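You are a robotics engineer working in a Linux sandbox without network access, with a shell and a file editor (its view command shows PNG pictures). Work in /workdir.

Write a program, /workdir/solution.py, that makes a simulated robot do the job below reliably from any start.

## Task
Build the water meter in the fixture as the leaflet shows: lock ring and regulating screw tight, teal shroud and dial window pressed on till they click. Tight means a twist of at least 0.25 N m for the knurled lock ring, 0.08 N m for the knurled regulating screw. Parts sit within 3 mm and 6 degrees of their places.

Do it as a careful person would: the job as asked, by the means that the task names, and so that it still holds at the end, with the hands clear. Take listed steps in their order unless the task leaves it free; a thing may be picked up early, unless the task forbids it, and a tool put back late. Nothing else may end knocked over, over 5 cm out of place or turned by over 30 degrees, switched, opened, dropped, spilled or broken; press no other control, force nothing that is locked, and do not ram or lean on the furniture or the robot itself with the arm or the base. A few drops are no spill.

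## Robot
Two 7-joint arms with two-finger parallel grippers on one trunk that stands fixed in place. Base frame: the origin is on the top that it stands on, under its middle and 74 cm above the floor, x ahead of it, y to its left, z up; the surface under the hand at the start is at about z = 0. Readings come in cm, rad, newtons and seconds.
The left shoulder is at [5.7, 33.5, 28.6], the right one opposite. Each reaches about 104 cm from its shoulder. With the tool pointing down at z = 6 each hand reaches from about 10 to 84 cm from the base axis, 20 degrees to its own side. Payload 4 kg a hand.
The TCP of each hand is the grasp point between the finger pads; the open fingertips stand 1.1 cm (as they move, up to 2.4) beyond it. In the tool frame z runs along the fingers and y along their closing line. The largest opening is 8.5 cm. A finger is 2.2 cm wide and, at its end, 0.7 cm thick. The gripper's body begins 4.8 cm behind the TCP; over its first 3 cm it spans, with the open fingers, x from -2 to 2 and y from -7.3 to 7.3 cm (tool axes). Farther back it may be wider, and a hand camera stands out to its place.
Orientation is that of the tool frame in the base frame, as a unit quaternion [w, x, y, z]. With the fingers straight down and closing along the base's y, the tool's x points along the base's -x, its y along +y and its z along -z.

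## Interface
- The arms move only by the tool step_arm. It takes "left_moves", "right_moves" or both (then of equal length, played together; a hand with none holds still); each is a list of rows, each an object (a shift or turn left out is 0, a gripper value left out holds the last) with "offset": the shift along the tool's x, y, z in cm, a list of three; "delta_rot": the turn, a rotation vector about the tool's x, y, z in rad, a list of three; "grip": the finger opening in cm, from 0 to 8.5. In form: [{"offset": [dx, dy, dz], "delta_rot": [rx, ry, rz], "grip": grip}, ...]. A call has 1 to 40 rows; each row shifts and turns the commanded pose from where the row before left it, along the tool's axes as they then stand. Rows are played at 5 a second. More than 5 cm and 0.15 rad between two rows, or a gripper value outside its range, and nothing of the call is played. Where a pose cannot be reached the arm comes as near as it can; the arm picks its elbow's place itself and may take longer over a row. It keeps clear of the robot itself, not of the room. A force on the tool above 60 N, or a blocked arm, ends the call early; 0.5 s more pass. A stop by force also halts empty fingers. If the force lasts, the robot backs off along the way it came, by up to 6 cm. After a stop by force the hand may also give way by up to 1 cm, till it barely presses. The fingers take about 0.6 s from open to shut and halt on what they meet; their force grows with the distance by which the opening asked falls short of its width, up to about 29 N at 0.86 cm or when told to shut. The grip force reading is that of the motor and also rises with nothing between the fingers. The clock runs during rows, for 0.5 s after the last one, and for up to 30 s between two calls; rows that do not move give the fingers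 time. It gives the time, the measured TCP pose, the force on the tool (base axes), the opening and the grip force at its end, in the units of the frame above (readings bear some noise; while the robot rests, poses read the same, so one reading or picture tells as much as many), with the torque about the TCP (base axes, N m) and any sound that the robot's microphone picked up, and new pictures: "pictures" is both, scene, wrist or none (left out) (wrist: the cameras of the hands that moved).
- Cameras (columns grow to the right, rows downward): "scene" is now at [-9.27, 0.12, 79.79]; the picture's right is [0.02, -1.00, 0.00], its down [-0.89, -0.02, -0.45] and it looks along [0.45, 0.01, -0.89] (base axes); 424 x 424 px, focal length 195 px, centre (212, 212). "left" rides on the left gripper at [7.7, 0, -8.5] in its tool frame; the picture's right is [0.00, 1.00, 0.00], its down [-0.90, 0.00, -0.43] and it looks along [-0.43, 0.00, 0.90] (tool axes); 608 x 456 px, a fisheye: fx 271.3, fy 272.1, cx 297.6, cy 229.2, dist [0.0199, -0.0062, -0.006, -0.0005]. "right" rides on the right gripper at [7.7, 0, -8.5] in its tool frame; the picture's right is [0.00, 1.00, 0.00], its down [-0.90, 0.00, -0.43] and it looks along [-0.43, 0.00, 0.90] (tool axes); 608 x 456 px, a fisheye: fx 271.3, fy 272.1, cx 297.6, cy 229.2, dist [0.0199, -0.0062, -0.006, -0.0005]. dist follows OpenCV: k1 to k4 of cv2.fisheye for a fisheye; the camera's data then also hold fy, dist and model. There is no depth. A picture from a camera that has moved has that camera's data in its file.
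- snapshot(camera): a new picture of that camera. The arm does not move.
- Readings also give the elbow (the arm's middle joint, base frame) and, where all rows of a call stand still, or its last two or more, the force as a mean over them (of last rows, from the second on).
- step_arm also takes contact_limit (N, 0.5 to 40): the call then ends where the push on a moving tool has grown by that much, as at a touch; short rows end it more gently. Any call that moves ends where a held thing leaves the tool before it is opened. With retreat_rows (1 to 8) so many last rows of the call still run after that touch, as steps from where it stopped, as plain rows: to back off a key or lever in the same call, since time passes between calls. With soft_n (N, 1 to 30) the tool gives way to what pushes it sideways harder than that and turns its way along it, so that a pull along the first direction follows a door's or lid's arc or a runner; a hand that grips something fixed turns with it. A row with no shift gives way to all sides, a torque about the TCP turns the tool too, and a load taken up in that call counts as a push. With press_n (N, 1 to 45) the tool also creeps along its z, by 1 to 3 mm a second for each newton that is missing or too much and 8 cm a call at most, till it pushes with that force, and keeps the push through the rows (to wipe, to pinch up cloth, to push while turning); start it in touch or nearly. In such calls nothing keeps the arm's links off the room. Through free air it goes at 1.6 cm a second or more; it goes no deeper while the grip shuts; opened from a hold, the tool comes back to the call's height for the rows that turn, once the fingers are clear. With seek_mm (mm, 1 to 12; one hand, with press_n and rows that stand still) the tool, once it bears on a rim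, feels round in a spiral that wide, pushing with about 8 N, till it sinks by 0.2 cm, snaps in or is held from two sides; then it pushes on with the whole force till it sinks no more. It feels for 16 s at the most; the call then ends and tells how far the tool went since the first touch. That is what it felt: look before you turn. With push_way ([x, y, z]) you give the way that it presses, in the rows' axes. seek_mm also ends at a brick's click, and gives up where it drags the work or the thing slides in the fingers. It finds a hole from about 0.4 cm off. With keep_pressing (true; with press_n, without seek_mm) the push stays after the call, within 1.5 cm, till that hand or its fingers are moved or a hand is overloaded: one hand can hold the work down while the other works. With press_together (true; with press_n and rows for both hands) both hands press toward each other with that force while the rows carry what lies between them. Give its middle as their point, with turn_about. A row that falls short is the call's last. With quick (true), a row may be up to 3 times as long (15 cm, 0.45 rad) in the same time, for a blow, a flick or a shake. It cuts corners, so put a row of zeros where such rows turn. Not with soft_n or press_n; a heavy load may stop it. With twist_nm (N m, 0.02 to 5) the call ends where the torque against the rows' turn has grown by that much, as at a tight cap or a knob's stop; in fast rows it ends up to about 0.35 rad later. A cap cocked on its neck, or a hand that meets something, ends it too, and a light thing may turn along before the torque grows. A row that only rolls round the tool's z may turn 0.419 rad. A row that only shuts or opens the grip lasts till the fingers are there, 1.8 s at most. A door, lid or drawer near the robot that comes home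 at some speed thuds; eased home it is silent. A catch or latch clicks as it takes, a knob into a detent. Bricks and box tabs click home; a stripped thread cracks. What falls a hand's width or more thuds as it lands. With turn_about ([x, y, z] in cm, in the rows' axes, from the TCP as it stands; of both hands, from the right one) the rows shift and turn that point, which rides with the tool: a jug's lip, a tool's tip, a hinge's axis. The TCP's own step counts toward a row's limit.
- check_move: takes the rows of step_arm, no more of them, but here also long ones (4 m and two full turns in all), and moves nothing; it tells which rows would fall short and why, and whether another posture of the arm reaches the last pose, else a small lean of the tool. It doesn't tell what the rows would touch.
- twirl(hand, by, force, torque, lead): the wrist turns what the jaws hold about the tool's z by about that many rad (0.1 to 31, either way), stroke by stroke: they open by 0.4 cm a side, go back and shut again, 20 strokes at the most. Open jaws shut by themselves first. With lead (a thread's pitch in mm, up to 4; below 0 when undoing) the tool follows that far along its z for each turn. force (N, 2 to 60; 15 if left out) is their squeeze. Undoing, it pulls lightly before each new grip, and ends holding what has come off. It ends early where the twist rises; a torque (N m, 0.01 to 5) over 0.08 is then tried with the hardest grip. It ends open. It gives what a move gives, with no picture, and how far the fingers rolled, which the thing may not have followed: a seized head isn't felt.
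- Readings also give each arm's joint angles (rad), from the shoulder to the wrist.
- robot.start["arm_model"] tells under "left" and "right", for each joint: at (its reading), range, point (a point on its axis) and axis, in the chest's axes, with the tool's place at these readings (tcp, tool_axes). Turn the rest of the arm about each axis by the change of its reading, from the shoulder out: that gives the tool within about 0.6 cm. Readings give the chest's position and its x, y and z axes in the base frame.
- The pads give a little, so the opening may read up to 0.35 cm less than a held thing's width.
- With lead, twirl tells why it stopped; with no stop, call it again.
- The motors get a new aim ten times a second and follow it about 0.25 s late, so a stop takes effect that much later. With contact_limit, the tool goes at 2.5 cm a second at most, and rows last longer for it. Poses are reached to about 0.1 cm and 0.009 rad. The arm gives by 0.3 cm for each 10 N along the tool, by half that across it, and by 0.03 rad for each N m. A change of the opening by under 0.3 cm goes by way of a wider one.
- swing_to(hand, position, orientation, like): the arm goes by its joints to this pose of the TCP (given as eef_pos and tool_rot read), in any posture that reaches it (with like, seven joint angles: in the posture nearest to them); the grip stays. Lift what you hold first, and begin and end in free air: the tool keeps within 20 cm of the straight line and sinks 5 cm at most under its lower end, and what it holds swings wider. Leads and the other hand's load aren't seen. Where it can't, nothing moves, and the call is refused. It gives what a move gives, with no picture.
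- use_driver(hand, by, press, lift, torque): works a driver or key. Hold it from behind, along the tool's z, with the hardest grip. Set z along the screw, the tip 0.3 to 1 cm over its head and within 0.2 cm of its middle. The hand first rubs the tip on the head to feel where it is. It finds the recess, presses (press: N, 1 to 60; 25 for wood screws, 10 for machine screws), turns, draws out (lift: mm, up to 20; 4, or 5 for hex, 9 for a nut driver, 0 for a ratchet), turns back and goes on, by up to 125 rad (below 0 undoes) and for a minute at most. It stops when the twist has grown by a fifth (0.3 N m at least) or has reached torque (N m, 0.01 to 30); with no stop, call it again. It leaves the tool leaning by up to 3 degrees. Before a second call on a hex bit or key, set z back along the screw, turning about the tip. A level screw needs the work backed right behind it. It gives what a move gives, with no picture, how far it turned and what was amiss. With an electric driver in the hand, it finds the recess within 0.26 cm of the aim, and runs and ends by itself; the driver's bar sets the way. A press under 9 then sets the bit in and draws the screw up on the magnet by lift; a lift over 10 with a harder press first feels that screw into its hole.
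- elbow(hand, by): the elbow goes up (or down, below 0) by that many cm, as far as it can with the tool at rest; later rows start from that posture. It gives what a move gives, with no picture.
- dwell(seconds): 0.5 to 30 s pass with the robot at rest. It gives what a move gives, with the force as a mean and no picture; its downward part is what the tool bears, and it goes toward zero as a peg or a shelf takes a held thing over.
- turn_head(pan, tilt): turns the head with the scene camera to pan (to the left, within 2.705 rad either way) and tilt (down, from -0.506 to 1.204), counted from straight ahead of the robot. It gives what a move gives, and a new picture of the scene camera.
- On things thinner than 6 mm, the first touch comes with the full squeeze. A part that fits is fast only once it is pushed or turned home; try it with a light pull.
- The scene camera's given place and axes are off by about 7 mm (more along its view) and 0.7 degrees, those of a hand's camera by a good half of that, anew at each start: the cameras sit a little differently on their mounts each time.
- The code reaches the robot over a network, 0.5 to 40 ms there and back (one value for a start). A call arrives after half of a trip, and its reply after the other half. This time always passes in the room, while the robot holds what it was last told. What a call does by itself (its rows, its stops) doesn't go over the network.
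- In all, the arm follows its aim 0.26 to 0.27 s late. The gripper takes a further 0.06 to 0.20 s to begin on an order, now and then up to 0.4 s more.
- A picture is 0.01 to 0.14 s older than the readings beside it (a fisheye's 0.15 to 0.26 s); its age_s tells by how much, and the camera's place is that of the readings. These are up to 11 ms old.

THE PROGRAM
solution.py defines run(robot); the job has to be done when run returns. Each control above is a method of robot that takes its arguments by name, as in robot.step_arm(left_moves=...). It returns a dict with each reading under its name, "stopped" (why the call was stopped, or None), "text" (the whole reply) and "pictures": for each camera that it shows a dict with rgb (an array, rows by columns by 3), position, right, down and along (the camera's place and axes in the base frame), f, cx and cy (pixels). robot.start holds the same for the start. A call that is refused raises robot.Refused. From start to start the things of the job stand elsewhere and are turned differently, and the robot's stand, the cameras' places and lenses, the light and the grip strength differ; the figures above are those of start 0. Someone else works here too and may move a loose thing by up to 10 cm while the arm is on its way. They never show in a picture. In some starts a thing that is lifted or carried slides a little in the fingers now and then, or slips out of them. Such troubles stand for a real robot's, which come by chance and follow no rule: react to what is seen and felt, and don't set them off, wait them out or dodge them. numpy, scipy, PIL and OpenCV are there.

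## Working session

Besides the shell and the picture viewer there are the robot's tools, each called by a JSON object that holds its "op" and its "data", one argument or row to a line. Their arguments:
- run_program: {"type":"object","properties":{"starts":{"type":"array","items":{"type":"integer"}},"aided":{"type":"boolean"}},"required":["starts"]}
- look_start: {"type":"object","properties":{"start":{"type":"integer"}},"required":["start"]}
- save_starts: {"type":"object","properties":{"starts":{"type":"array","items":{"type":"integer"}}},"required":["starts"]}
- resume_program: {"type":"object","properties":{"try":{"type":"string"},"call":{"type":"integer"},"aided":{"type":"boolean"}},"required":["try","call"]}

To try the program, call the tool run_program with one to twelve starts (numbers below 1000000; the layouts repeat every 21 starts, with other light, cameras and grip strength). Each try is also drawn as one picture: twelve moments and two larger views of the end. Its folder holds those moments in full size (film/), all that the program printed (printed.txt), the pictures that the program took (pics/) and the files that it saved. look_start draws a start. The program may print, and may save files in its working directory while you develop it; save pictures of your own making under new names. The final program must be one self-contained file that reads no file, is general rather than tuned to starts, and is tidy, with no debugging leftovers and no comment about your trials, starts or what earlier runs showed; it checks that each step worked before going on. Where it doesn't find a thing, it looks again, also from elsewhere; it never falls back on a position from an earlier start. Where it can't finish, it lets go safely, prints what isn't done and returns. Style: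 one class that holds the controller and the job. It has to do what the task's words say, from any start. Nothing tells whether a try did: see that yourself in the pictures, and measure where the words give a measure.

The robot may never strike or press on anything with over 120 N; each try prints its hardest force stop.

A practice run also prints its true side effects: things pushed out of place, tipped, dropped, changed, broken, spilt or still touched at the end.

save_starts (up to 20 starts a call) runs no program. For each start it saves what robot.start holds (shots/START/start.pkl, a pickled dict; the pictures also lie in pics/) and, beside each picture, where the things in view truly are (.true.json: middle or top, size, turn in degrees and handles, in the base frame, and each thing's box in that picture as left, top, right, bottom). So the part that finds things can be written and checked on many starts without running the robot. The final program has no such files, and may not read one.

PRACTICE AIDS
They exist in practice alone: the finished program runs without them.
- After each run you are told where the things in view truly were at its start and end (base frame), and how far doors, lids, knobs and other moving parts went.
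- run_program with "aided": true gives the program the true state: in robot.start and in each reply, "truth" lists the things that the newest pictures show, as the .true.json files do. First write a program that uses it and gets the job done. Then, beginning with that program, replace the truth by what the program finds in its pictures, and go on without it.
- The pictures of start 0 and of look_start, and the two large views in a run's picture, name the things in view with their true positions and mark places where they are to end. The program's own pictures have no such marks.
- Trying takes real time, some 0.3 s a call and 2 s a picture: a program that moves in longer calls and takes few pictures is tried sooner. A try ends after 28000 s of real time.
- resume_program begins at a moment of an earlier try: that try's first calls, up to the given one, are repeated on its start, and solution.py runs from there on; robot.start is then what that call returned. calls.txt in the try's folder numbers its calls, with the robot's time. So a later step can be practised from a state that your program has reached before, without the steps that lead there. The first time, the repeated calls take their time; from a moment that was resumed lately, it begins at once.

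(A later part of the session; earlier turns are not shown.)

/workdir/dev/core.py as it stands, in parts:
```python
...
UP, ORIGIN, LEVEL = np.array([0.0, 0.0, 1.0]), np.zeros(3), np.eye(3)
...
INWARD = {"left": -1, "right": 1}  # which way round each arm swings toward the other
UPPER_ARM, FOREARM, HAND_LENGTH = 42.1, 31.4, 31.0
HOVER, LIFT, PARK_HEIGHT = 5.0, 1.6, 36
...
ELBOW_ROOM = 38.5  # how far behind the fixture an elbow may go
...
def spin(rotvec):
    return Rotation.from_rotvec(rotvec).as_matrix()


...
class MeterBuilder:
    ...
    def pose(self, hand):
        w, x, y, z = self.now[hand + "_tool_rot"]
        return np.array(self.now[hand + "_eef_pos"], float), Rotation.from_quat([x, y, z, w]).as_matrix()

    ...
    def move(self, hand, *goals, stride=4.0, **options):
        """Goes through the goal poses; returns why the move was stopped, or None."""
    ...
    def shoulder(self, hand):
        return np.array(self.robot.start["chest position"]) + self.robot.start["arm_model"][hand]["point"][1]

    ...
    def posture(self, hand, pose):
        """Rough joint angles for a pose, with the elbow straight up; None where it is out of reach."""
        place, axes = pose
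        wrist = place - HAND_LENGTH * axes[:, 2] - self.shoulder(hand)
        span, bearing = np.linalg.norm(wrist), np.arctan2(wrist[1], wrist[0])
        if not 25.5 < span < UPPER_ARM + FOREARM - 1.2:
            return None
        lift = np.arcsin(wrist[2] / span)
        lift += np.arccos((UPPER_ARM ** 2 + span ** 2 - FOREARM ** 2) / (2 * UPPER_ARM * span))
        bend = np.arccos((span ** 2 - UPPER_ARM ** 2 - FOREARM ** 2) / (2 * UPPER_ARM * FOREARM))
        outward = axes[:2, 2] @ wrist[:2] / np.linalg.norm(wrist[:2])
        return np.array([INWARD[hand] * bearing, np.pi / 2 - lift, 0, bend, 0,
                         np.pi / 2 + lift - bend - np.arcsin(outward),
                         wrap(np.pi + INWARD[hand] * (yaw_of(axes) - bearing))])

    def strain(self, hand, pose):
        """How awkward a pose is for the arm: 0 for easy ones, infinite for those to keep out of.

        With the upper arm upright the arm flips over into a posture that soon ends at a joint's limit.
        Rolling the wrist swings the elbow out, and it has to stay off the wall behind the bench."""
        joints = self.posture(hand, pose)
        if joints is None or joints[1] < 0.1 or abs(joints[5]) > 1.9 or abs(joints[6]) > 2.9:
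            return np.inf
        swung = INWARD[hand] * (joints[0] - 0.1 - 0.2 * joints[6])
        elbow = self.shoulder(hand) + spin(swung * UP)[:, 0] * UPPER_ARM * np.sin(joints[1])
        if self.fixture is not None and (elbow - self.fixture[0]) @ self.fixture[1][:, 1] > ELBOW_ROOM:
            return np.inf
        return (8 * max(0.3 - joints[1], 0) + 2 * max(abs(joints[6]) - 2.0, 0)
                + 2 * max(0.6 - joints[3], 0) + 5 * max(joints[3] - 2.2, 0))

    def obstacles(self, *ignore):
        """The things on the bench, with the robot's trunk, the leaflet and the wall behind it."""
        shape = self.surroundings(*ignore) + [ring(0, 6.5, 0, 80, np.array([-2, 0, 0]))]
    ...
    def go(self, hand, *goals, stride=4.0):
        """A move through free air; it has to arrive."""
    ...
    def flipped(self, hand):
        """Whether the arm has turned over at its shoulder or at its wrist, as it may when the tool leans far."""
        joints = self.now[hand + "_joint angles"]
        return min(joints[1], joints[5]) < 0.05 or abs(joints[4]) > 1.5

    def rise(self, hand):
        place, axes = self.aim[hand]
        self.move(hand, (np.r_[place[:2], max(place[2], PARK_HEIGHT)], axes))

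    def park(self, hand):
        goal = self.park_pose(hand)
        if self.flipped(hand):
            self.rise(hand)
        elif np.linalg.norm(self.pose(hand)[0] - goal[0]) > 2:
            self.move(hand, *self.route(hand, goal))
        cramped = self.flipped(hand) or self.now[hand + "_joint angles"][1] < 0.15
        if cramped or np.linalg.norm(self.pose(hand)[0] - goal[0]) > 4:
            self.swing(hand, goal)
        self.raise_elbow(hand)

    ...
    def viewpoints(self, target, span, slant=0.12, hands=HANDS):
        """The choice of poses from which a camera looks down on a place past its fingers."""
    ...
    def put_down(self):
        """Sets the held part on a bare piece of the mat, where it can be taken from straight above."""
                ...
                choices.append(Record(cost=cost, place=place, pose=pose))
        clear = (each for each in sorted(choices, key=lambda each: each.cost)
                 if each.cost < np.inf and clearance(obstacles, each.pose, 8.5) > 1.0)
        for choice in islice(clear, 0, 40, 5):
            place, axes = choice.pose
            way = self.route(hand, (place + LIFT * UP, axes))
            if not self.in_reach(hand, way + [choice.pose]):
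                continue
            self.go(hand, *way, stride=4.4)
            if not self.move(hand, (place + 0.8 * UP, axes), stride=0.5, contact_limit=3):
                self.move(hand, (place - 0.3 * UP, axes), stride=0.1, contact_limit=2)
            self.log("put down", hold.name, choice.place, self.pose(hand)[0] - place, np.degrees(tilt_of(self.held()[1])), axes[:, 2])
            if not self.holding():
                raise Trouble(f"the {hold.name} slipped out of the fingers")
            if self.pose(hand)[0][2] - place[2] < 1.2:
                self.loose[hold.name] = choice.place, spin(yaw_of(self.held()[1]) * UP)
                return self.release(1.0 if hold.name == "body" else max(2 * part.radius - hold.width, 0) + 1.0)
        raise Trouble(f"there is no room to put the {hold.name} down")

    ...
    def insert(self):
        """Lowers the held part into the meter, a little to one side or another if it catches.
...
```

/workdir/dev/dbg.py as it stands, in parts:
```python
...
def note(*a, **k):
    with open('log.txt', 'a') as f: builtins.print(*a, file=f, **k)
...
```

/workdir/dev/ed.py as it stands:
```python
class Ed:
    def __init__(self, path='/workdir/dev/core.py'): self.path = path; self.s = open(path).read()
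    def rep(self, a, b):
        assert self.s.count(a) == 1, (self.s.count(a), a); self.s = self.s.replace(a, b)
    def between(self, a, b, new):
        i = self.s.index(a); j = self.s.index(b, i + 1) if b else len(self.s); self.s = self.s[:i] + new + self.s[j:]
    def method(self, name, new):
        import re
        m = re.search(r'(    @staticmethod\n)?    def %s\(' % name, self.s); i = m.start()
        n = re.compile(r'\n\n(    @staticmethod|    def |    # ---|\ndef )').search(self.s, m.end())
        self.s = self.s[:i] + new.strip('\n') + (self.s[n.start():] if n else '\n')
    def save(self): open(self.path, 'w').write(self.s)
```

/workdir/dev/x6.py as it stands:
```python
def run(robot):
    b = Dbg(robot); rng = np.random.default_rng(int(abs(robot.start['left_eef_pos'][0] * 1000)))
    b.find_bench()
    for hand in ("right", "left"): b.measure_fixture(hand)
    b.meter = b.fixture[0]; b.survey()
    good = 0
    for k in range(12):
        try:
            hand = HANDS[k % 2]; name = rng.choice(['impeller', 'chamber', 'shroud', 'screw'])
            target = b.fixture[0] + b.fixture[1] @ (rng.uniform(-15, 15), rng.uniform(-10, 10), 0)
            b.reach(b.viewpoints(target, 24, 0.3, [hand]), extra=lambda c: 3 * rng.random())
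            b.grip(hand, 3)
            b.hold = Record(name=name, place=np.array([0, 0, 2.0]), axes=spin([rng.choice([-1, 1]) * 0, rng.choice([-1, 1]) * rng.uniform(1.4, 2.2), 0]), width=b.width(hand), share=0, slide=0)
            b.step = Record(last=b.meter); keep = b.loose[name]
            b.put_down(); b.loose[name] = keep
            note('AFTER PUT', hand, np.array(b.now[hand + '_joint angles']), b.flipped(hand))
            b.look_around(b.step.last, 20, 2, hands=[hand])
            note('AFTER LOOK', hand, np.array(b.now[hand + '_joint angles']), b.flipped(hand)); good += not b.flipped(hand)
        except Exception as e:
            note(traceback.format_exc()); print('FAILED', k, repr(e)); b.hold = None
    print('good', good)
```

```bash
cd /workdir; cat > dev/m40.py <<'EOF'
import sys; sys.path.insert(0, '/workdir/dev')
from ed import Ed
e = Ed()
e.rep('''                         np.pi / 2 + lift - bend - np.arcsin(outward),''', '''                         np.pi / 2 + lift - bend - np.arctan2(outward, -axes[2, 2]),''')
e.method('strain', '''
    def strain(self, hand, pose):
        """How awkward a pose is for the arm: 0 for easy ones, infinite for those to keep out of.

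        With the upper arm upright or the wrist straight, the arm flips into a posture that ends at a joint's limit.
        Rolling the wrist or leaning it sideways swings the elbow out, which has to stay off the wall behind the bench."""
        joints = self.posture(hand, pose)
        if joints is None or joints[1] < 0.1 or not 0.1 < joints[5] < 1.9 or abs(joints[6]) > 2.9:
            return np.inf
        sideways = abs(pose[1][:, 2] @ spin(INWARD[hand] * joints[0] * UP)[:, 1])
        swung = INWARD[hand] * (joints[0] - 0.1 - 0.2 * joints[6] - 0.6 * sideways)
        elbow = self.shoulder(hand) + spin(swung * UP)[:, 0] * UPPER_ARM * np.sin(joints[1])
        if self.fixture is not None and (elbow - self.fixture[0]) @ self.fixture[1][:, 1] > ELBOW_ROOM:
            return np.inf
        return (8 * max(0.3 - joints[1], 0) + 2 * max(abs(joints[6]) - 2.0, 0) + 3 * max(0.4 - joints[5], 0)
                + 2 * max(0.6 - joints[3], 0) + 5 * max(joints[3] - 2.2, 0))
''')
e.rep('''    def rise(self, hand):
        place, axes = self.aim[hand]
        self.move(hand, (np.r_[place[:2], max(place[2], PARK_HEIGHT)], axes))
''', '''    def rise(self, hand, height):
        place, axes = self.aim[hand]
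        self.move(hand, (np.r_[place[:2], max(place[2], height)], axes))
''')
e.rep('''        if self.flipped(hand):
            self.rise(hand)
''', '''        if self.flipped(hand):
            self.rise(hand, 20)
''')
e.rep('''            self.rise(hand)
''', '''            self.rise(hand, PARK_HEIGHT)
''')
e.rep('return min(joints[1], joints[5]) < 0.05 or abs(joints[4]) > 1.5', 'return min(joints[1], joints[5]) < 0.05 or abs(joints[4]) > 1.8')
e.rep('''            self.go(hand, *way, stride=4.4)
            if not self.move(hand, (place + 0.8 * UP, axes), stride=0.5, contact_limit=3):
''', '''            if way[:-3]:
                self.go(hand, *way[:-3], stride=4.4)
            if not self.move(hand, *way[-3:], (place + 0.8 * UP, axes), stride=0.5, contact_limit=4):
''')
e.save()
EOF
python dev/m40.py
sed -i 's/for k in range(12)/for k in range(14)/; s/hand = HANDS\[k % 2\]/hand = HANDS[k % 3 == 2]/' dev/x6.py
python - <<'EOF'
s = open('/workdir/dev/x6.py').read()
s = s.replace("b.put_down(); b.loose[name] = keep", "b.put_down(); b.loose[name] = keep; j = b.posture(hand, b.pose(hand)); note('PRED', hand, j, 'z', b.pose(hand)[1][:, 2], 'side', round(b.pose(hand)[1][:, 2] @ spin(INWARD[hand] * j[0] * UP)[:, 1], 2), 'elbow', b.now[hand + '_elbow'])")
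s = s.replace("b.viewpoints(target, 24, 0.3, [hand])", "b.viewpoints(target, 27, 0.3, [hand])")
open('/workdir/dev/x6.py', 'w').write(s)
EOF
cat dev/core.py dev/dbg.py dev/x6.py > solution.py; awk 'length > 120 && !/self.log/' dev/core.py
```

```text
        Rolling the wrist or leaning it sideways swings the elbow out, which has to stay off the wall behind the bench."""
```

{"op": "run_program", "data": {
  "starts": [119,101,100,108],
  "aided": true
}}

```text
start 119: the program ran to its end; ended at 560 s after 339 calls; force stops 0; side effects: none; picture: runs/050_start119/film.png
truly, at the start (base frame, cm): brass meter body middle [38.9, -20.4, 1.8], turned -39.0 degrees; blue strainer ring middle [35.7, -4.1, 0.9], turned 11.0 degrees; black measuring chamber middle [23.2, -9.6, 0.9], turned -24.0 degrees; white impeller middle [18.0, -0.2, 1.4], turned -11.0 degrees; orange chamber cover middle [35.4, 8.1, 0.7], turned 7.0 degrees; red seal ring middle [19.6, 7.5, 1.0], turned -28.0 degrees; brass sealing plate middle [62.2, -18.5, 0.7], turned 22.0 degrees; steel shield ring middle [75.0, -11.8, 0.5], turned -13.0 degrees; dial register middle [66.6, -9.9, 1.6], turned -29.0 degrees; knurled lock ring middle [84.5, -14.2, 1.1], turned 17.0 degrees; teal shroud middle [72.0, -1.3, 1.4], turned -8.0 degrees; white dial window middle [65.2, 6.7, 0.7], turned 1.0 degrees; knurled regulating screw middle [79.0, 7.0, 1.8], turned 0.0 degrees; leaflet middle [56.8, 21.9, 13.3], turned 1.0 degrees
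truly, at the end (base frame, cm): brass meter body middle [38.9, -20.4, 1.8], turned -39.0 degrees; blue strainer ring middle [35.7, -4.1, 0.9], turned 11.0 degrees; black measuring chamber middle [23.2, -9.6, 0.9], turned -24.0 degrees; white impeller middle [18.0, -0.2, 1.4], turned -11.0 degrees; orange chamber cover middle [35.4, 8.1, 0.7], turned 7.0 degrees; red seal ring middle [19.6, 7.5, 1.0], turned -28.0 degrees; brass sealing plate middle [62.2, -18.5, 0.7], turned 22.0 degrees; steel shield ring middle [75.0, -11.8, 0.5], turned -13.0 degrees; dial register middle [66.6, -9.9, 1.6], turned -29.0 degrees; knurled lock ring middle [84.5, -14.2, 1.1], turned 17.0 degrees; teal shroud middle [72.0, -1.3, 1.4], turned -8.0 degrees; white dial window middle [65.2, 6.7, 0.7], turned 1.0 degrees; knurled regulating screw middle [79.0, 7.0, 1.8], turned 0.0 degrees; leaflet middle [56.8, 21.9, 13.3], turned 1.0 degrees
good 14

start 101: the program ran to its end; ended at 559 s after 341 calls; force stops 0; side effects: none; picture: runs/050_start101/film.png
truly, at the start (base frame, cm): brass meter body middle [25.8, -20.7, 1.8], turned 22.0 degrees; blue strainer ring middle [37.1, -1.9, 0.9], turned -28.0 degrees; black measuring chamber middle [36.7, -10.7, 0.9], turned 10.0 degrees; white impeller middle [14.5, -4.4, 1.4], turned 12.0 degrees; orange chamber cover middle [36.3, 7.4, 0.7], turned 5.0 degrees; red seal ring middle [24.7, 10.8, 0.6], turned -9.0 degrees; brass sealing plate middle [60.4, -19.6, 0.7], turned 10.0 degrees; steel shield ring middle [66.2, -10.7, 0.5], turned 11.0 degrees; dial register middle [60.5, 5.5, 1.6], turned -29.0 degrees; knurled lock ring middle [81.8, -20.8, 1.1], turned 6.0 degrees; teal shroud middle [74.0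, -7.1, 1.4], turned 5.0 degrees; white dial window middle [69.2, 7.4, 0.7], turned -2.0 degrees; knurled regulating screw middle [79.0, 7.0, 1.8], turned 0.0 degrees; leaflet middle [57.1, 23.8, 13.3], turned -5.0 degrees
truly, at the end (base frame, cm): brass meter body middle [25.8, -20.7, 1.8], turned 22.0 degrees; blue strainer ring middle [37.1, -1.9, 0.9], turned -28.0 degrees; black measuring chamber middle [36.7, -10.7, 0.9], turned 10.0 degrees; white impeller middle [14.5, -4.4, 1.4], turned 12.0 degrees; orange chamber cover middle [36.3, 7.4, 0.7], turned 5.0 degrees; red seal ring middle [24.7, 10.8, 0.6], turned -9.0 degrees; brass sealing plate middle [60.4, -19.6, 0.7], turned 10.0 degrees; steel shield ring middle [66.2, -10.7, 0.5], turned 11.0 degrees; dial register middle [60.5, 5.5, 1.6], turned -29.0 degrees; knurled lock ring middle [81.8, -20.8, 1.1], turned 6.0 degrees; teal shroud middle [74.0, -7.1, 1.4], turned 5.0 degrees; white dial window middle [69.2, 7.4, 0.7], turned -2.0 degrees; knurled regulating screw middle [79.0, 7.0, 1.8], turned 0.0 degrees; leaflet middle [57.1, 23.8, 13.3], turned -5.0 degrees
good 14

start 100: the program ran to its end; ended at 569 s after 342 calls; force stops 0; side effects: none; picture: runs/050_start100/film.png
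truly, at the start (base frame, cm): brass meter body middle [24.2, -16.7, 1.8], turned 16.0 degrees; blue strainer ring middle [31.5, 2.4, 0.9], turned -26.0 degrees; black measuring chamber middle [27.5, -7.4, 0.9], turned 19.0 degrees; white impeller middle [20.6, -0.6, 1.4], turned 17.0 degrees; orange chamber cover middle [42.9, 5.6, 0.7], turned -9.0 degrees; red seal ring middle [24.7, 10.2, 0.6], turned -14.0 degrees; brass sealing plate middle [66.7, -18.7, 0.7], turned -13.0 degrees; steel shield ring middle [75.2, -17.0, 0.5], turned -17.0 degrees; dial register middle [53.0, 8.0, 1.6], turned 40.0 degrees; knurled lock ring middle [83.2, -17.8, 1.1], turned -4.0 degrees; teal shroud middle [66.2, -2.7, 1.4], turned 9.0 degrees; white dial window middle [67.0, 8.7, 0.7], turned 27.0 degrees; knurled regulating screw middle [79.0, 7.0, 1.8], turned 0.0 degrees; leaflet middle [58.2, 24.2, 13.3], turned 1.0 degrees
truly, at the end (base frame, cm): brass meter body middle [24.2, -16.7, 1.8], turned 16.0 degrees; blue strainer ring middle [31.5, 2.4, 0.9], turned -26.0 degrees; black measuring chamber middle [27.5, -7.4, 0.9], turned 19.0 degrees; white impeller middle [20.6, -0.6, 1.4], turned 17.0 degrees; orange chamber cover middle [42.9, 5.6, 0.7], turned -9.0 degrees; red seal ring middle [24.7, 10.2, 0.6], turned -14.0 degrees; brass sealing plate middle [66.7, -18.7, 0.7], turned -13.0 degrees; steel shield ring middle [75.2, -17.0, 0.5], turned -17.0 degrees; dial register middle [53.0, 8.0, 1.6], turned 40.0 degrees; knurled lock ring middle [83.2, -17.8, 1.1], turned -4.0 degrees; teal shroud middle [66.2, -2.7, 1.4], turned 9.0 degrees; white dial window middle [67.0, 8.7, 0.7], turned 27.0 degrees; knurled regulating screw middle [79.0, 7.0, 1.8],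 turned 0.0 degrees; leaflet middle [58.2, 24.2, 13.3], turned 1.0 degrees
FAILED 6 Trouble('the left hand did not get where it should (out of reach)')
good 13

start 108: the program ran to its end; ended at 617 s after 347 calls; force stops 0; side effects: none; picture: runs/050_start108/film.png
truly, at the start (base frame, cm): brass meter body middle [21.9, 27.8, 1.8], turned -58.0 degrees; blue strainer ring middle [45.4, 8.3, 0.9], turned -74.0 degrees; black measuring chamber middle [33.5, 26.8, 0.9], turned -95.0 degrees; white impeller middle [45.6, 27.7, 1.4], turned -111.0 degrees; orange chamber cover middle [43.8, 19.4, 0.7], turned -67.0 degrees; red seal ring middle [41.3, 38.0, 0.6], turned -86.0 degrees; brass sealing plate middle [15.1, -1.9, 0.7], turned -99.0 degrees; steel shield ring middle [16.0, -19.4, 0.5], turned -83.0 degrees; dial register middle [36.6, -5.1, 1.6], turned -93.0 degrees; knurled lock ring middle [25.2, -31.5, 1.1], turned -54.0 degrees; teal shroud middle [31.9, -19.7, 1.4], turned -51.0 degrees; white dial window middle [44.4, -5.8, 0.7], turned -103.0 degrees; knurled regulating screw middle [42.0, -24.0, 1.8], turned -90.0 degrees; leaflet middle [61.1, 1.3, 13.3], turned -93.0 degrees
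truly, at the end (base frame, cm): brass meter body middle [21.9, 27.8, 1.8], turned -58.0 degrees; blue strainer ring middle [45.4, 8.3, 0.9], turned -74.0 degrees; black measuring chamber middle [33.5, 26.8, 0.9], turned -95.0 degrees; white impeller middle [45.6, 27.7, 1.4], turned -111.0 degrees; orange chamber cover middle [43.8, 19.4, 0.7], turned -67.0 degrees; red seal ring middle [41.3, 38.0, 0.6], turned -86.0 degrees; brass sealing plate middle [15.1, -1.9, 0.7], turned -99.0 degrees; steel shield ring middle [16.0, -19.4, 0.5], turned -83.0 degrees; dial register middle [36.6, -5.1, 1.6], turned -93.0 degrees; knurled lock ring middle [25.2, -31.5, 1.1], turned -54.0 degrees; teal shroud middle [31.9, -19.7, 1.4], turned -51.0 degrees; white dial window middle [44.4, -5.8, 0.7], turned -103.0 degrees; knurled regulating screw middle [42.0, -24.0, 1.8], turned -90.0 degrees; leaflet middle [61.1, 1.3, 13.3], turned -93.0 degrees
good 14
```

```bash
cd /workdir; for s in 119 101 100 108; do echo == $s; grep "AFTER PUT\|PRED\|ELBOW\|swing\|leant\|refused" runs/050_start$s/log.txt | sed 's/  */ /g' | awk '/^PRED/{printf "%s ", $0; next} {print}' | sed 's/AFTER PUT [a-z]*//; s/PRED//' | cut -c1-190; done; grep -B25 "FAILED 6" runs/050_start100/log.txt | cut -c1-220 | head -40
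```

```text
== 119
 left [ 1.11 1.08 0. 1.51 0. 0.97 -1.8 ] z [ 0.68 0.57 -0.46] side 0.86 elbow [2.94, -8.22, 36.19]  [ 1.67 1.38 1.1 1.56 -0.01 0.8 -1.77] False
 left [1.01 1.11 0. 0.99 0. 1.8 0.04] z [-0.35 0.6 -0.72] side 0.03 elbow [32.43, 5.38, 45.85]  [ 0.83 1.15 -0.44 1. 0.32 1.82 -0.18] False
 ELBOW left 39.0 [24.19, 31.58, 66.74] [ 0.1 0.45 -0.26 1.13 0.11 1.58 0.13] 
 right [0.93 0.62 0. 1.91 0. 0.61 1.51] z [-0. 0. -1.] side 0.0 elbow [34.94, -22.85, 57.56]  [ 0.36 0.83 -0.89 1.91 0.87 0.84 0.72] False
 left [ 0.58 1.19 0. 0.75 0. 1.82 -0.23] z [-0.55 0.21 -0.81] side -0.13 elbow [40.71, 14.64, 43.87]  [ 0.49 1.2 -0.24 0.76 0.05 1.8 -0.31] False
 left [0.47 0.69 0. 1.77 0. 0.38 0.41] z [ 0.2 -0.25 -0.95] side -0.13 elbow [33.16, 27.51, 60.48]  [ 0.23 0.72 -0.34 1.77 0.25 0.39 0.2 ] False
 ELBOW left 38.1 [23.36, 30.68, 66.99] [ 0.17 0.43 -0.15 1.13 0.06 1.58 0.17] 
 right [0.43 0.75 0. 1.73 0. 0.17 0.44] z [ 0.33 0.38 -0.86] side 0.21 elbow [35.68, -28.52, 58.23]  [ 0.17 0.79 -0.4 1.74 0.26 0.18 0.24] False
 left [ 1.15 0.95 0. 1.57 0. 0.94 -1.85] z [ 0.59 0.49 -0.64] side 0.74 elbow [3.29, -5.4, 45.42]  [ 1.66 1.15 0.95 1.61 0.02 0.83 -1.76] False
 left [ 1.12 0.93 0. 1.48 0. 1.1 -1.99] z [ 0.44 0.53 -0.72] side 0.63 elbow [11.24, -1.87, 51.62]  [ 1.44 0.99 0.58 1.52 0.28 1.02 -2.08] False
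 ELBOW left 40.0 [24.15, 32.58, 66.48] [ 0.05 0.46 -0.36 1.12 0.16 1.59 0.09] 
 right [0.29 0.86 0. 1.57 0. 0.62 1.45] z [-0.1 0.6 -0.79] side 0.61 elbow [41.64, -40.18, 49.44]  [-0.18 1.06 -0.86 1.56 0.13 0.62 1.35] False
 left [ 0.39 1.19 0. 0.86 0. 1.78 -0.56] z [-0.68 -0.12 -0.72] side -0.37 elbow [44.45, 23.42, 43.4]  [ 0.26 1.21 -0.35 0.85 -0.12 1.73 -0.65] False
 left [ 0.95 0.89 0. 1.59 0. 0.57 -1.48] z [ 0.6 0.35 -0.72] side 0.69 elbow [11.31, -3.38, 48.91]  [ 1.44 1.06 0.88 1.62 0.04 0.57 -1.5 ] False
 ELBOW left 38.1 [23.73, 30.62, 66.4] [ 0.16 0.44 -0.17 1.13 0.08 1.58 0.15] 
 right [-0.05 1.15 0. 0.93 0. 1.72 -0.65] z [-0.53 0.44 -0.72] side 0.42 elbow [43.95, -36.1, 46.36]  [-0.07 1.14 -0.03 0.95 -0.41 1.69 -0.56] False
 left [0.96 0.94 0. 1.27 0. 1.45 0.09] z [-0.25 0.43 -0.87] side 0.04 elbow [30.13, 8.52, 52.84]  [ 0.81 0.96 -0.28 1.28 0.24 1.46 -0.07] False
 left [0.7 0.86 0. 1.35 0. 1.02 0.7 ] z [-0.02 0.1 -0.99] side 0.07 elbow [34.62, 17.78, 55.45]  [ 0.51 0.89 -0.33 1.35 0.36 1.05 0.46] False
== 101
 left [ 0.99 0.87 0. 1.55 0. 0.82 -1.69] z [ 0.47 0.39 -0.79] side 0.61 elbow [13.45, -0.42, 53.11]  [ 1.37 0.95 0.67 1.58 0.18 0.78 -1.75] False
 left [0.63 1.22 0. 0.62 0. 1.8 0.07] z [-0.37 0.31 -0.88] side 0.03 elbow [39.67, 12.77, 43.19]  [ 0.56 1.22 -0.22 0.64 0.22 1.79 -0.01] False
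 ELBOW left 37.8 [23.5, 30.3, 66.79] [ 0.18 0.44 -0.14 1.13 0.06 1.58 0.17] 
 right [0.11 0.79 0. 2.15 0. 0.66 1.99] z [-0.39 0.66 -0.64] side 0.7 elbow [37.66, -53.39, 47.38]  [-0.56 1.12 -0.99 2.12 0.07 0.55 1.83] False
 left [ 1.11 1.07 0. 1.09 0. 1.69 -0.06] z [-0.32 0.57 -0.76] side -0.04 elbow [26.86, 2.24, 48.38]  [ 0.98 1.08 -0.27 1.11 0.14 1.68 -0.19] False
 left [ 1.24 0.75 0. 1.99 0. 0.41 -1.59] z [ 0.65 0.24 -0.72] side 0.69 elbow [-0.93, 0.15, 53.59]  [ 1.8 0.92 0.86 2.03 0.29 0.39 -1.81] False
 ELBOW left 40.6 [24.64, 33.09, 66.36] [ 0.01 0.47 -0.44 1.13 0.2 1.59 0.07] 
 right [-0.27 1.37 0. 0.85 0. 1.53 1.84] z [ 0. 0.93 -0.36] side 0.9 elbow [42.75, -52.72, 33.56]  [-0.48 1.46 -0.62 0.81 -0.52 1.36 2.06] False
 left [0.6 0.66 0. 1.82 0. 0.49 0.62] z [ 0.07 -0.2 -0.98] side -0.12 elbow [34.38, 28.14, 59.37]  [ 0.2 0.76 -0.61 1.81 0.56 0.55 0.13] False
 left [ 1.08 1.07 0. 1.39 0. 1.21 -1.96] z [ 0.53 0.64 -0.55] side 0.77 elbow [8.95, -6.56, 43.1]  [ 1.51 1.21 0.84 1.43 0.18 1.03 -1.97] False
 ELBOW left 40.6 [24.68, 33.14, 66.35] [ 0.01 0.47 -0.44 1.12 0.19 1.59 0.07] 
 right [0.34 1.11 0. 1.02 0. 1.77 0. ] z [-0.65 -0.23 -0.72] side -0.0 elbow [40.36, -18.37, 47.29]  [ 0.42 1.11 0.2 1.02 -0.12 1.78 0.12] False
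 left [ 1.17 0.98 0. 1.65 0. 0.93 -1.87] z [ 0.64 0.53 -0.55] side 0.8 elbow [0.57, -6.36, 42.35]  [ 1.73 1.22 1. 1.69 0.05 0.78 -1.83] False
 left [0.88 0.78 0. 1.58 0. 0.48 0.35] z [ 0.11 -0.3 -0.95] side -0.11 elbow [32.76, 16.93, 56.77]  [ 0.56 0.84 -0.53 1.57 0.55 0.54 -0.08] False
 ELBOW left 40.8 [24.41, 33.31, 66.47] [ 0.01 0.46 -0.42 1.13 0.18 1.58 0.07] 
 right [ 0.16 1.08 0. 1.1 0. 1.72 -0.16] z [-0.69 0. -0.72] side 0.11 elbow [42.99, -27.51, 47.94]  [ 0.16 1.09 0.03 1.09 -0.12 1.72 -0.11] False
 left [1.27 1.02 0. 1.22 0. 1.6 0.47] z [ 0.12 0.68 -0.72] side 0.31 elbow [26.4, 1.97, 48.09]  [ 1.01 1.09 -0.55 1.23 0.66 1.74 0.08] False
 left [ 1.18 0.82 0. 1.79 0. 0.82 -1.88] z [ 0.53 0.44 -0.72] side 0.66 elbow [14.75, 3.27, 57.22]  [ 1.31 0.82 0.21 1.81 0.76 0.92 -2.44] False
 ELBOW left 39.7 [36.67, 32.23, 57.38] [ 0.05 0.83 -0.96 1.69 0.77 1.06 -0.22] 
== 100
[14 #5] swing right [ 0.01 0.02 -0.03] [0.276, 0.447, 0.005, 1.112, 0.002, 1.585, 0.201] [23.67, -28.6, 66.26]
 left [0.82 0.9 0. 1.28 0. 1.27 0.22] z [-0.16 0.27 -0.95] side 0.07 elbow [30.96, 11.44, 54.72]  [ 0.74 0.9 -0.14 1.3 0.18 1.27 0.12] False
 left [0.9 0.94 0. 1.37 0. 1.47 0.32] z [-0.21 0.57 -0.79] side 0.19 elbow [29.68, 8.78, 53.48]  [ 0.81 0.94 -0.14 1.38 0.29 1.48 0.16] False
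 right [-0.4 1.04 0. 1.65 0. 0.86 1.8 ] z [ 0.15 0.87 -0.46] side 0.86 elbow [29.33, -66.75, 37.53]  [-0.94 1.37 -1.02 1.62 -0.07 0.73 1.87] False
 left [0.81 0.74 0. 1.62 0. 0.86 0.59] z [-0.02 0.1 -0.99] side 0.06 elbow [28.08, 14.84, 59.23]  [ 0.71 0.75 -0.15 1.63 0.21 0.87 0.43] False
 left [0.7 1.13 0. 0.77 0. 1.49 0.87] z [ 0. 0.37 -0.93] side 0.29 elbow [35.58, 9.16, 47.07]  [ 0.68 1.12 -0.01 0.79 0.3 1.48 0.81] False
 right [0.32 1.13 0. 0.95 0. 1.78 0.03] z [-0.61 -0.22 -0.76] side -0.02 elbow [41.78, -19.55, 46.19]  [ 0.38 1.14 0.15 0.93 -0.08 1.8 0.1 ] False
 left [ 1.24 1.23 0. 1.09 0. 0.54 -1.42] z [ 0.87 0.15 -0.46] side 0.88 elbow [0.66, -9.03, 28.0]  [ 1.72 1.57 1.37 1.14 -0.42 0.78 -1.33] False
 left [ 0.81 0.66 0. 1.82 0. 0.66 -0.64] z [-0. -0.01 -1. ] side -0.01 elbow [18.87, 9.51, 61.09]  [ 1.09 0.68 0.44 1.84 -0.43 0.71 -0.23] False
 right [0.37 1.17 0. 0.65 0. 1.53 0.15] z [-0.18 -0.1 -0.98] side -0.03 elbow [41.84, -17.73, 44.01]  [ 0.42 1.19 0.19 0.61 -0.14 1.56 0.21] False
 ELBOW left 12.1 [12.15, 4.42, 58.78] [ 1.39 0.77 0.34 1.85 -1.24 -0.29 0.58] FLIPPED
 ELBOW left 0.9 [8.58, -6.72, 41.22] [ 1.52 1.26 0.29 1.22 -2.12 -1.02 0.82] FLIPPED
 ELBOW left 0.4 [8.38, -7.24, 40.35] [ 1.52 1.28 0.28 1.22 -2.12 -1.02 0.81] FLIPPED
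 ELBOW left 0.4 [8.38, -7.24, 40.35] [ 1.52 1.28 0.28 1.22 -2.12 -1.02 0.81] FLIPPED
 ELBOW left 0.4 [8.38, -7.24, 40.35] [ 1.52 1.28 0.28 1.22 -2.12 -1.02 0.81] FLIPPED
 ELBOW left 1.9 [7.27, -5.76, 44.61] [ 1.55 1.17 0.25 1.25 -2.13 -1.1 0.85] FLIPPED
 ELBOW left 1.9 [7.27, -5.76, 44.61] [ 1.55 1.17 0.25 1.25 -2.13 -1.1 0.85] FLIPPED
 left [ 1.43 1.18 0. 1.22 0. 0.82 -1.61] z [ 0.87 0.15 -0.46] side 0.89 elbow [7.27, -5.76, 44.61]  [ 1.55 1.17 0.25 1.25 -2.13 -1.1 0.85] True
 ELBOW left 6.1 [7.15, -1.51, 52.56] [ 1.55 0.96 0.25 1.26 -2.16 -1.19 1.04] FLIPPED
[428 #255] swing left [-0.03 -0. 0. ] [0.255, 0.426, 0.002, 1.141, -0.005, 1.573, 0.216] [23.03, 29.16, 66.82]
 left [1.05 0.96 0. 1.4 0. 1.47 0.52] z [-0. 0.69 -0.72] side 0.34 elbow [25.32, 4.65, 53.01]  [ 1. 0.96 -0.09 1.42 0.41 1.49 0.31] False
 right [ 0.71 0.88 0. 1.42 0. 1.38 -0.01] z [-0.4 -0.33 -0.85] side 0.01 elbow [28.81, -9.4, 54.76]  [ 0.82 0.89 0.21 1.41 -0.14 1.4 0.12] False
 left [0.98 1. 0. 1.3 0. 1.56 0.41] z [-0.12 0.68 -0.72] side 0.27 elbow [25.16, 3.14, 51.72]  [1.01 0.99 0.06 1.32 0.24 1.54 0.34] False
 left [0.98 1. 0. 1.31 0. 1.55 0.41] z [-0.12 0.68 -0.72] side 0.27 elbow [24.48, 3.13, 51.8]  [1.04 0.99 0.12 1.34 0.21 1.52 0.37] False
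== 108
 left [-0.07 0.75 0. 1.97 0. 0.78 1.99] z [-0.24 -0.63 -0.74] side -0.62 elbow [33.4, 62.08, 42.14]  [-0.79 1.25 -1.26 1.95 0.59 0.81 1.31] False
 left [ 0.68 0.62 0. 1.9 0. 0.7 -0.51] z [-0.09 0.02 -1. ] side -0.05 elbow [29.56, 23.33, 62.08]  [ 0.41 0.66 -0.39 1.91 0.28 0.72 -0.78] False
 right [0.41 0.73 0. 1.89 0. 0.48 1.51] z [-0.2 0.56 -0.8 ] side 0.59 elbow [42.15, -43.74, 47.1]  [-0.27 1.13 -1.15 1.87 0.67 0.57 0.89] False
 left [0.29 0.95 0. 2.15 0. 0.97 2.33] z [-0.77 -0.44 -0.46] side -0.64 elbow [43.22, 50.93, 36.57]  [-0.43 1.4 -1.08 2.14 0.32 0.8 1.83] False
 left [0.71 1.03 0. 1.14 0. 1.62 0.16] z [-0.39 0.47 -0.79] side 0.1 elbow [31.68, 7.7, 50.15]  [ 0.79 1.02 0.19 1.17 -0.02 1.59 0.24] False
 right [ 1.34 1.09 0. 1.09 0. 1.72 -0.12] z [-0.23 -0.65 -0.72] side 0.08 elbow [23.09, 0.75, 46.92]  [ 1.12 1.14 -0.52 1.1 0.26 1.73 -0.38] False
 left [ 0.4 0.99 0. 1.32 0. 1.59 -0.05] z [-0.65 0.24 -0.72] side -0.04 elbow [37.16, 17.03, 51.83]  [ 0.48 0.98 0.16 1.35 -0.12 1.59 0.06] False
 left [0.44 0.61 0. 1.96 0. 0.53 1.48] z [-0.12 -0.32 -0.94] side -0.34 elbow [33.15, 33.1, 60.84]  [ 0.02 0.71 -0.61 1.96 0.09 0.52 1.35] False
 right [ 1.99 1.16 0. 1.45 0. 1.34 -1.99] z [ 0.93 -0. -0.36] side -0.85 elbow [-0.89, 5.74, 43.31]  [ 1.76 1.22 -0.42 1.46 1.29 1.72 -2.79] False
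 left [0.81 1.03 0. 1.21 0. 1.62 0.41] z [-0.24 0.65 -0.72] side 0.27 elbow [33.62, 9.88, 50.17]  [ 0.71 1.03 -0.2 1.24 0.41 1.64 0.21] False
 left [0.28 0.78 0. 1.73 0. 0.9 1.99] z [-0.36 -0.44 -0.82] side -0.52 elbow [40.67, 45.21, 49.21]  [-0.31 1.08 -1.04 1.72 0.36 0.89 1.56] False
 right [ 1.36 0.89 0. 1.6 0. 0.95 -1.89] z [ 0.6 -0.35 -0.72] side -0.66 elbow [16.24, -2.04, 55.11]  [ 1.26 0.89 -0.15 1.62 0.93 1.18 -2.52] False
 left [0.62 0.62 0. 1.91 0. 0.52 1.13] z [-0.04 -0.21 -0.98] side -0.19 elbow [32.76, 28.23, 60.91]  [ 0.21 0.71 -0.6 1.92 0.37 0.54 0.77] False
 left [0.03 0.58 0. 2.14 0. 0.58 1.89] z [-0.16 -0.44 -0.88] side -0.45 elbow [29.79, 43.82, 61.93]  [-0.41 0.67 -0.59 2.14 -0.23 0.56 2.03] False
[319 #192] move left [ 56.39 -20.72   2.14] miss [ 0.    0.   -0.06] [-0.02  0.27 -0.01] F [0.2, 0.6, 0.6] None
[323 #194] move left [ 53.33 -21.26   7.3 ] miss [ 0.02  0.11 -0.01] [-0.02  0.27 -0.01] F [0.2, -0.7, 0.3] None
PRED left [ 1.24  1.23  0.    1.09  0.    0.54 -1.42] z [ 0.87  0.15 -0.46] side 0.88 elbow [0.66, -9.03, 28.0]
AFTER PUT left [ 1.72  1.57  1.37  1.14 -0.42  0.78 -1.33] False
[327 #197] move left [ 57.89 -19.68  11.4 ] miss [ 0.08  0.11 -0.06] [-0.58 -0.15  0.4 ] F [0.2, -0.4, 0.1] None
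   >> 200 check_move ['left hand would fall short: row 3, 4, 5 (row 3: joint 4 at its end (1 is at the shoulder); short by 0.1 cm and 0.052 rad; another posture of the arm reaches the last pose)']
[328 #200] check left hand would fall short: row 3, 4, 5 (row 3: joint 4 at its end (1 is at the shoulder); short by 0.1 cm and 0.052 rad; another posture of the arm reaches the last pose)
   >> 201 check_move ['left hand would fall short: row 3, 4, 5 (row 3: joint 4 at its end (1 is at the shoulder); short by 0.3 cm and 0.244 rad; another posture of the arm reaches the last pose)']
[328 #201] check left hand would fall short: row 3, 4, 5 (row 3: joint 4 at its end (1 is at the shoulder); short by 0.3 cm and 0.244 rad; another posture of the arm reaches the last pose)
   >> 203 step_arm ['left hand out of reach, approached as far as the arm can: row 9 (row 9: joint 4 at its end (1 is at the shoulder); short by 0.1 cm and 0.052 rad)']
[332 #203] move left [ 56.27 -16.18  10.17] miss [ 0.91 -2.18  0.7 ] [  43.38  -18.52 -177.04] F [0.0, -1.1, -0.3] None
Traceback (most recent call last):
  File "solution.py", line 1925, in run
    b.look_around(b.step.last, 20, 2, hands=[hand])
    ~~~~~~~~~~~~~^^^^^^^^^^^^^^^^^^^^^^^^^^^^^^^^^^
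  File "solution.py", line 1343, in look_around
    hand = self.reach(choices, extra=sameness).hand
           ~~~~~~~~~~^^^^^^^^^^^^^^^^^^^^^^^^^
  File "solution.py", line 1256, in reach
    self.go(best.hand, *way)
    ~~~~~~~^^^^^^^^^^^^^^^^^
  File "solution.py", line 1078, in go
    raise Trouble(f"the {hand} hand did not get where it should ({stopped or 'out of reach'})")
<run_path>.Trouble: the left hand did not get where it should (out of reach)

PRINT FAILED 6 Trouble('the left hand did not get where it should (out of reach)')
```

```bash
cd /workdir; cat > dev/m41.py <<'EOF'
import sys; sys.path.insert(0, '/workdir/dev')
from ed import Ed
e = Ed()
e.method('strain', '''
    def strain(self, hand, pose):
        """How awkward a pose is for the arm: 0 for easy ones, infinite for those to keep out of.

        With the upper arm upright or the wrist straight, the arm may flip into a posture that ends at a joint's limit.
        Rolling the wrist or leaning it sideways swings the elbow out, and it has to stay off the wall."""
        joints = self.posture(hand, pose)
        if joints is None or joints[1] < 0.1 or not -1.2 < joints[5] < 1.9 or abs(joints[6]) > 2.9:
            return np.inf
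        sideways = abs(pose[1][:, 2] @ spin(INWARD[hand] * joints[0] * UP)[:, 1])
        swung = INWARD[hand] * (joints[0] - 0.1 - 0.2 * joints[6] - 0.6 * sideways)
        elbow = self.shoulder(hand) + spin(swung * UP)[:, 0] * UPPER_ARM * np.sin(joints[1])
        if self.fixture is not None and (elbow - self.fixture[0]) @ self.fixture[1][:, 1] > ELBOW_ROOM:
            return np.inf
        excess = 0.3 - joints[1], 0.6 - joints[3], joints[3] - 2.2, 0.4 - joints[5], abs(joints[6]) - 2, sideways - 0.4
        return float(np.maximum(excess, 0) @ (8, 2, 5, 3, 2, 15))
''')
e.rep('self.rise(hand, 20)', 'self.rise(hand, 16)')
e.rep('abs(joints[4]) > 1.8', 'abs(joints[4]) > 1.5')
e.save()
EOF
python dev/m41.py; cat dev/core.py dev/dbg.py dev/x6.py > solution.py; awk 'length > 120 && !/self.log/' dev/core.py
```

```text
(no output)
```

{"op": "run_program", "data": {
  "starts": [119,101,100,108],
  "aided": true
}}

```text
start 119: the program ran to its end; ended at 614 s after 357 calls; force stops 0; side effects: none; picture: runs/051_start119/film.png
truly, at the start (base frame, cm): brass meter body middle [38.9, -20.4, 1.8], turned -39.0 degrees; blue strainer ring middle [35.7, -4.1, 0.9], turned 11.0 degrees; black measuring chamber middle [23.2, -9.6, 0.9], turned -24.0 degrees; white impeller middle [18.0, -0.2, 1.4], turned -11.0 degrees; orange chamber cover middle [35.4, 8.1, 0.7], turned 7.0 degrees; red seal ring middle [19.6, 7.5, 1.0], turned -28.0 degrees; brass sealing plate middle [62.2, -18.5, 0.7], turned 22.0 degrees; steel shield ring middle [75.0, -11.8, 0.5], turned -13.0 degrees; dial register middle [66.6, -9.9, 1.6], turned -29.0 degrees; knurled lock ring middle [84.5, -14.2, 1.1], turned 17.0 degrees; teal shroud middle [72.0, -1.3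, 1.4], turned -8.0 degrees; white dial window middle [65.2, 6.7, 0.7], turned 1.0 degrees; knurled regulating screw middle [79.0, 7.0, 1.8], turned 0.0 degrees; leaflet middle [56.8, 21.9, 13.3], turned 1.0 degrees
truly, at the end (base frame, cm): brass meter body middle [38.9, -20.4, 1.8], turned -39.0 degrees; blue strainer ring middle [35.7, -4.1, 0.9], turned 11.0 degrees; black measuring chamber middle [23.2, -9.6, 0.9], turned -24.0 degrees; white impeller middle [18.0, -0.2, 1.4], turned -11.0 degrees; orange chamber cover middle [35.4, 8.1, 0.7], turned 7.0 degrees; red seal ring middle [19.6, 7.5, 1.0], turned -28.0 degrees; brass sealing plate middle [62.2, -18.5, 0.7], turned 22.0 degrees; steel shield ring middle [75.0, -11.8, 0.5], turned -13.0 degrees; dial register middle [66.6, -9.9, 1.6], turned -29.0 degrees; knurled lock ring middle [84.5, -14.2, 1.1], turned 17.0 degrees; teal shroud middle [72.0, -1.3, 1.4], turned -8.0 degrees; white dial window middle [65.2, 6.7, 0.7], turned 1.0 degrees; knurled regulating screw middle [79.0, 7.0, 1.8], turned 0.0 degrees
good 14

start 101: the program ran to its end; ended at 564 s after 344 calls; force stops 0; side effects: none; picture: runs/051_start101/film.png
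truly, at the start (base frame, cm): brass meter body middle [25.8, -20.7, 1.8], turned 22.0 degrees; blue strainer ring middle [37.1, -1.9, 0.9], turned -28.0 degrees; black measuring chamber middle [36.7, -10.7, 0.9], turned 10.0 degrees; white impeller middle [14.5, -4.4, 1.4], turned 12.0 degrees; orange chamber cover middle [36.3, 7.4, 0.7], turned 5.0 degrees; red seal ring middle [24.7, 10.8, 0.6], turned -9.0 degrees; brass sealing plate middle [60.4, -19.6, 0.7], turned 10.0 degrees; steel shield ring middle [66.2, -10.7, 0.5], turned 11.0 degrees; dial register middle [60.5, 5.5, 1.6], turned -29.0 degrees; knurled lock ring middle [81.8, -20.8, 1.1], turned 6.0 degrees; teal shroud middle [74.0, -7.1, 1.4], turned 5.0 degrees; white dial window middle [69.2, 7.4, 0.7], turned -2.0 degrees; knurled regulating screw middle [79.0, 7.0, 1.8], turned 0.0 degrees; leaflet middle [57.1, 23.8, 13.3], turned -5.0 degrees
truly, at the end (base frame, cm): brass meter body middle [25.8, -20.7, 1.8], turned 22.0 degrees; blue strainer ring middle [37.1, -1.9, 0.9], turned -28.0 degrees; black measuring chamber middle [36.7, -10.7, 0.9], turned 10.0 degrees; white impeller middle [14.5, -4.4, 1.4], turned 12.0 degrees; orange chamber cover middle [36.3, 7.4, 0.7], turned 5.0 degrees; red seal ring middle [24.7, 10.8, 0.6], turned -9.0 degrees; brass sealing plate middle [60.4, -19.6, 0.7], turned 10.0 degrees; steel shield ring middle [66.2, -10.7, 0.5], turned 11.0 degrees; dial register middle [60.5, 5.5, 1.6], turned -29.0 degrees; knurled lock ring middle [81.8, -20.8, 1.1], turned 6.0 degrees; teal shroud middle [74.0, -7.1, 1.4], turned 5.0 degrees; white dial window middle [69.2, 7.4, 0.7], turned -2.0 degrees; knurled regulating screw middle [79.0, 7.0, 1.8], turned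 0.0 degrees; leaflet middle [57.1, 23.8, 13.3], turned -5.0 degrees
good 14

start 100: the program ran to its end; ended at 565 s after 350 calls; force stops 0; side effects: none; picture: runs/051_start100/film.png
truly, at the start (base frame, cm): brass meter body middle [24.2, -16.7, 1.8], turned 16.0 degrees; blue strainer ring middle [31.5, 2.4, 0.9], turned -26.0 degrees; black measuring chamber middle [27.5, -7.4, 0.9], turned 19.0 degrees; white impeller middle [20.6, -0.6, 1.4], turned 17.0 degrees; orange chamber cover middle [42.9, 5.6, 0.7], turned -9.0 degrees; red seal ring middle [24.7, 10.2, 0.6], turned -14.0 degrees; brass sealing plate middle [66.7, -18.7, 0.7], turned -13.0 degrees; steel shield ring middle [75.2, -17.0, 0.5], turned -17.0 degrees; dial register middle [53.0, 8.0, 1.6], turned 40.0 degrees; knurled lock ring middle [83.2, -17.8, 1.1], turned -4.0 degrees; teal shroud middle [66.2, -2.7, 1.4], turned 9.0 degrees; white dial window middle [67.0, 8.7, 0.7], turned 27.0 degrees; knurled regulating screw middle [79.0, 7.0, 1.8], turned 0.0 degrees; leaflet middle [58.2, 24.2, 13.3], turned 1.0 degrees
truly, at the end (base frame, cm): brass meter body middle [24.2, -16.7, 1.8], turned 16.0 degrees; blue strainer ring middle [31.5, 2.4, 0.9], turned -26.0 degrees; black measuring chamber middle [27.5, -7.4, 0.9], turned 19.0 degrees; orange chamber cover middle [42.9, 5.6, 0.7], turned -9.0 degrees; red seal ring middle [24.7, 10.2, 0.6], turned -14.0 degrees; brass sealing plate middle [66.7, -18.7, 0.7], turned -13.0 degrees; steel shield ring middle [75.2, -17.0, 0.5], turned -17.0 degrees; dial register middle [53.0, 8.0, 1.6], turned 40.0 degrees; knurled lock ring middle [83.2, -17.8, 1.1], turned -4.0 degrees; teal shroud middle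 [66.2, -2.7, 1.4], turned 9.0 degrees; white dial window middle [67.0, 8.7, 0.7], turned 27.0 degrees; knurled regulating screw middle [79.0, 7.0, 1.8], turned 0.0 degrees; leaflet middle [58.2, 24.2, 13.3], turned 1.0 degrees
good 14

start 108: the program ran to its end; ended at 611 s after 345 calls; force stops 0; side effects: none; picture: runs/051_start108/film.png
truly, at the start (base frame, cm): brass meter body middle [21.9, 27.8, 1.8], turned -58.0 degrees; blue strainer ring middle [45.4, 8.3, 0.9], turned -74.0 degrees; black measuring chamber middle [33.5, 26.8, 0.9], turned -95.0 degrees; white impeller middle [45.6, 27.7, 1.4], turned -111.0 degrees; orange chamber cover middle [43.8, 19.4, 0.7], turned -67.0 degrees; red seal ring middle [41.3, 38.0, 0.6], turned -86.0 degrees; brass sealing plate middle [15.1, -1.9, 0.7], turned -99.0 degrees; steel shield ring middle [16.0, -19.4, 0.5], turned -83.0 degrees; dial register middle [36.6, -5.1, 1.6], turned -93.0 degrees; knurled lock ring middle [25.2, -31.5, 1.1], turned -54.0 degrees; teal shroud middle [31.9, -19.7, 1.4], turned -51.0 degrees; white dial window middle [44.4, -5.8, 0.7], turned -103.0 degrees; knurled regulating screw middle [42.0, -24.0, 1.8], turned -90.0 degrees; leaflet middle [61.1, 1.3, 13.3], turned -93.0 degrees
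truly, at the end (base frame, cm): brass meter body middle [21.9, 27.8, 1.8], turned -58.0 degrees; blue strainer ring middle [45.4, 8.3, 0.9], turned -74.0 degrees; black measuring chamber middle [33.5, 26.8, 0.9], turned -95.0 degrees; white impeller middle [45.6, 27.7, 1.4], turned -111.0 degrees; orange chamber cover middle [43.8, 19.4, 0.7], turned -67.0 degrees; red seal ring middle [41.3, 38.0, 0.6], turned -86.0 degrees; brass sealing plate middle [15.1, -1.9, 0.7], turned -99.0 degrees; steel shield ring middle [16.0, -19.4, 0.5], turned -83.0 degrees; dial register middle [36.6, -5.1, 1.6], turned -93.0 degrees; knurled lock ring middle [25.2, -31.5, 1.1], turned -54.0 degrees; teal shroud middle [31.9, -19.7, 1.4], turned -51.0 degrees; white dial window middle [44.4, -5.8, 0.7], turned -103.0 degrees; knurled regulating screw middle [42.0, -24.0, 1.8], turned -90.0 degrees; leaflet middle [61.1, 1.3, 13.3], turned -93.0 degrees
good 14
```

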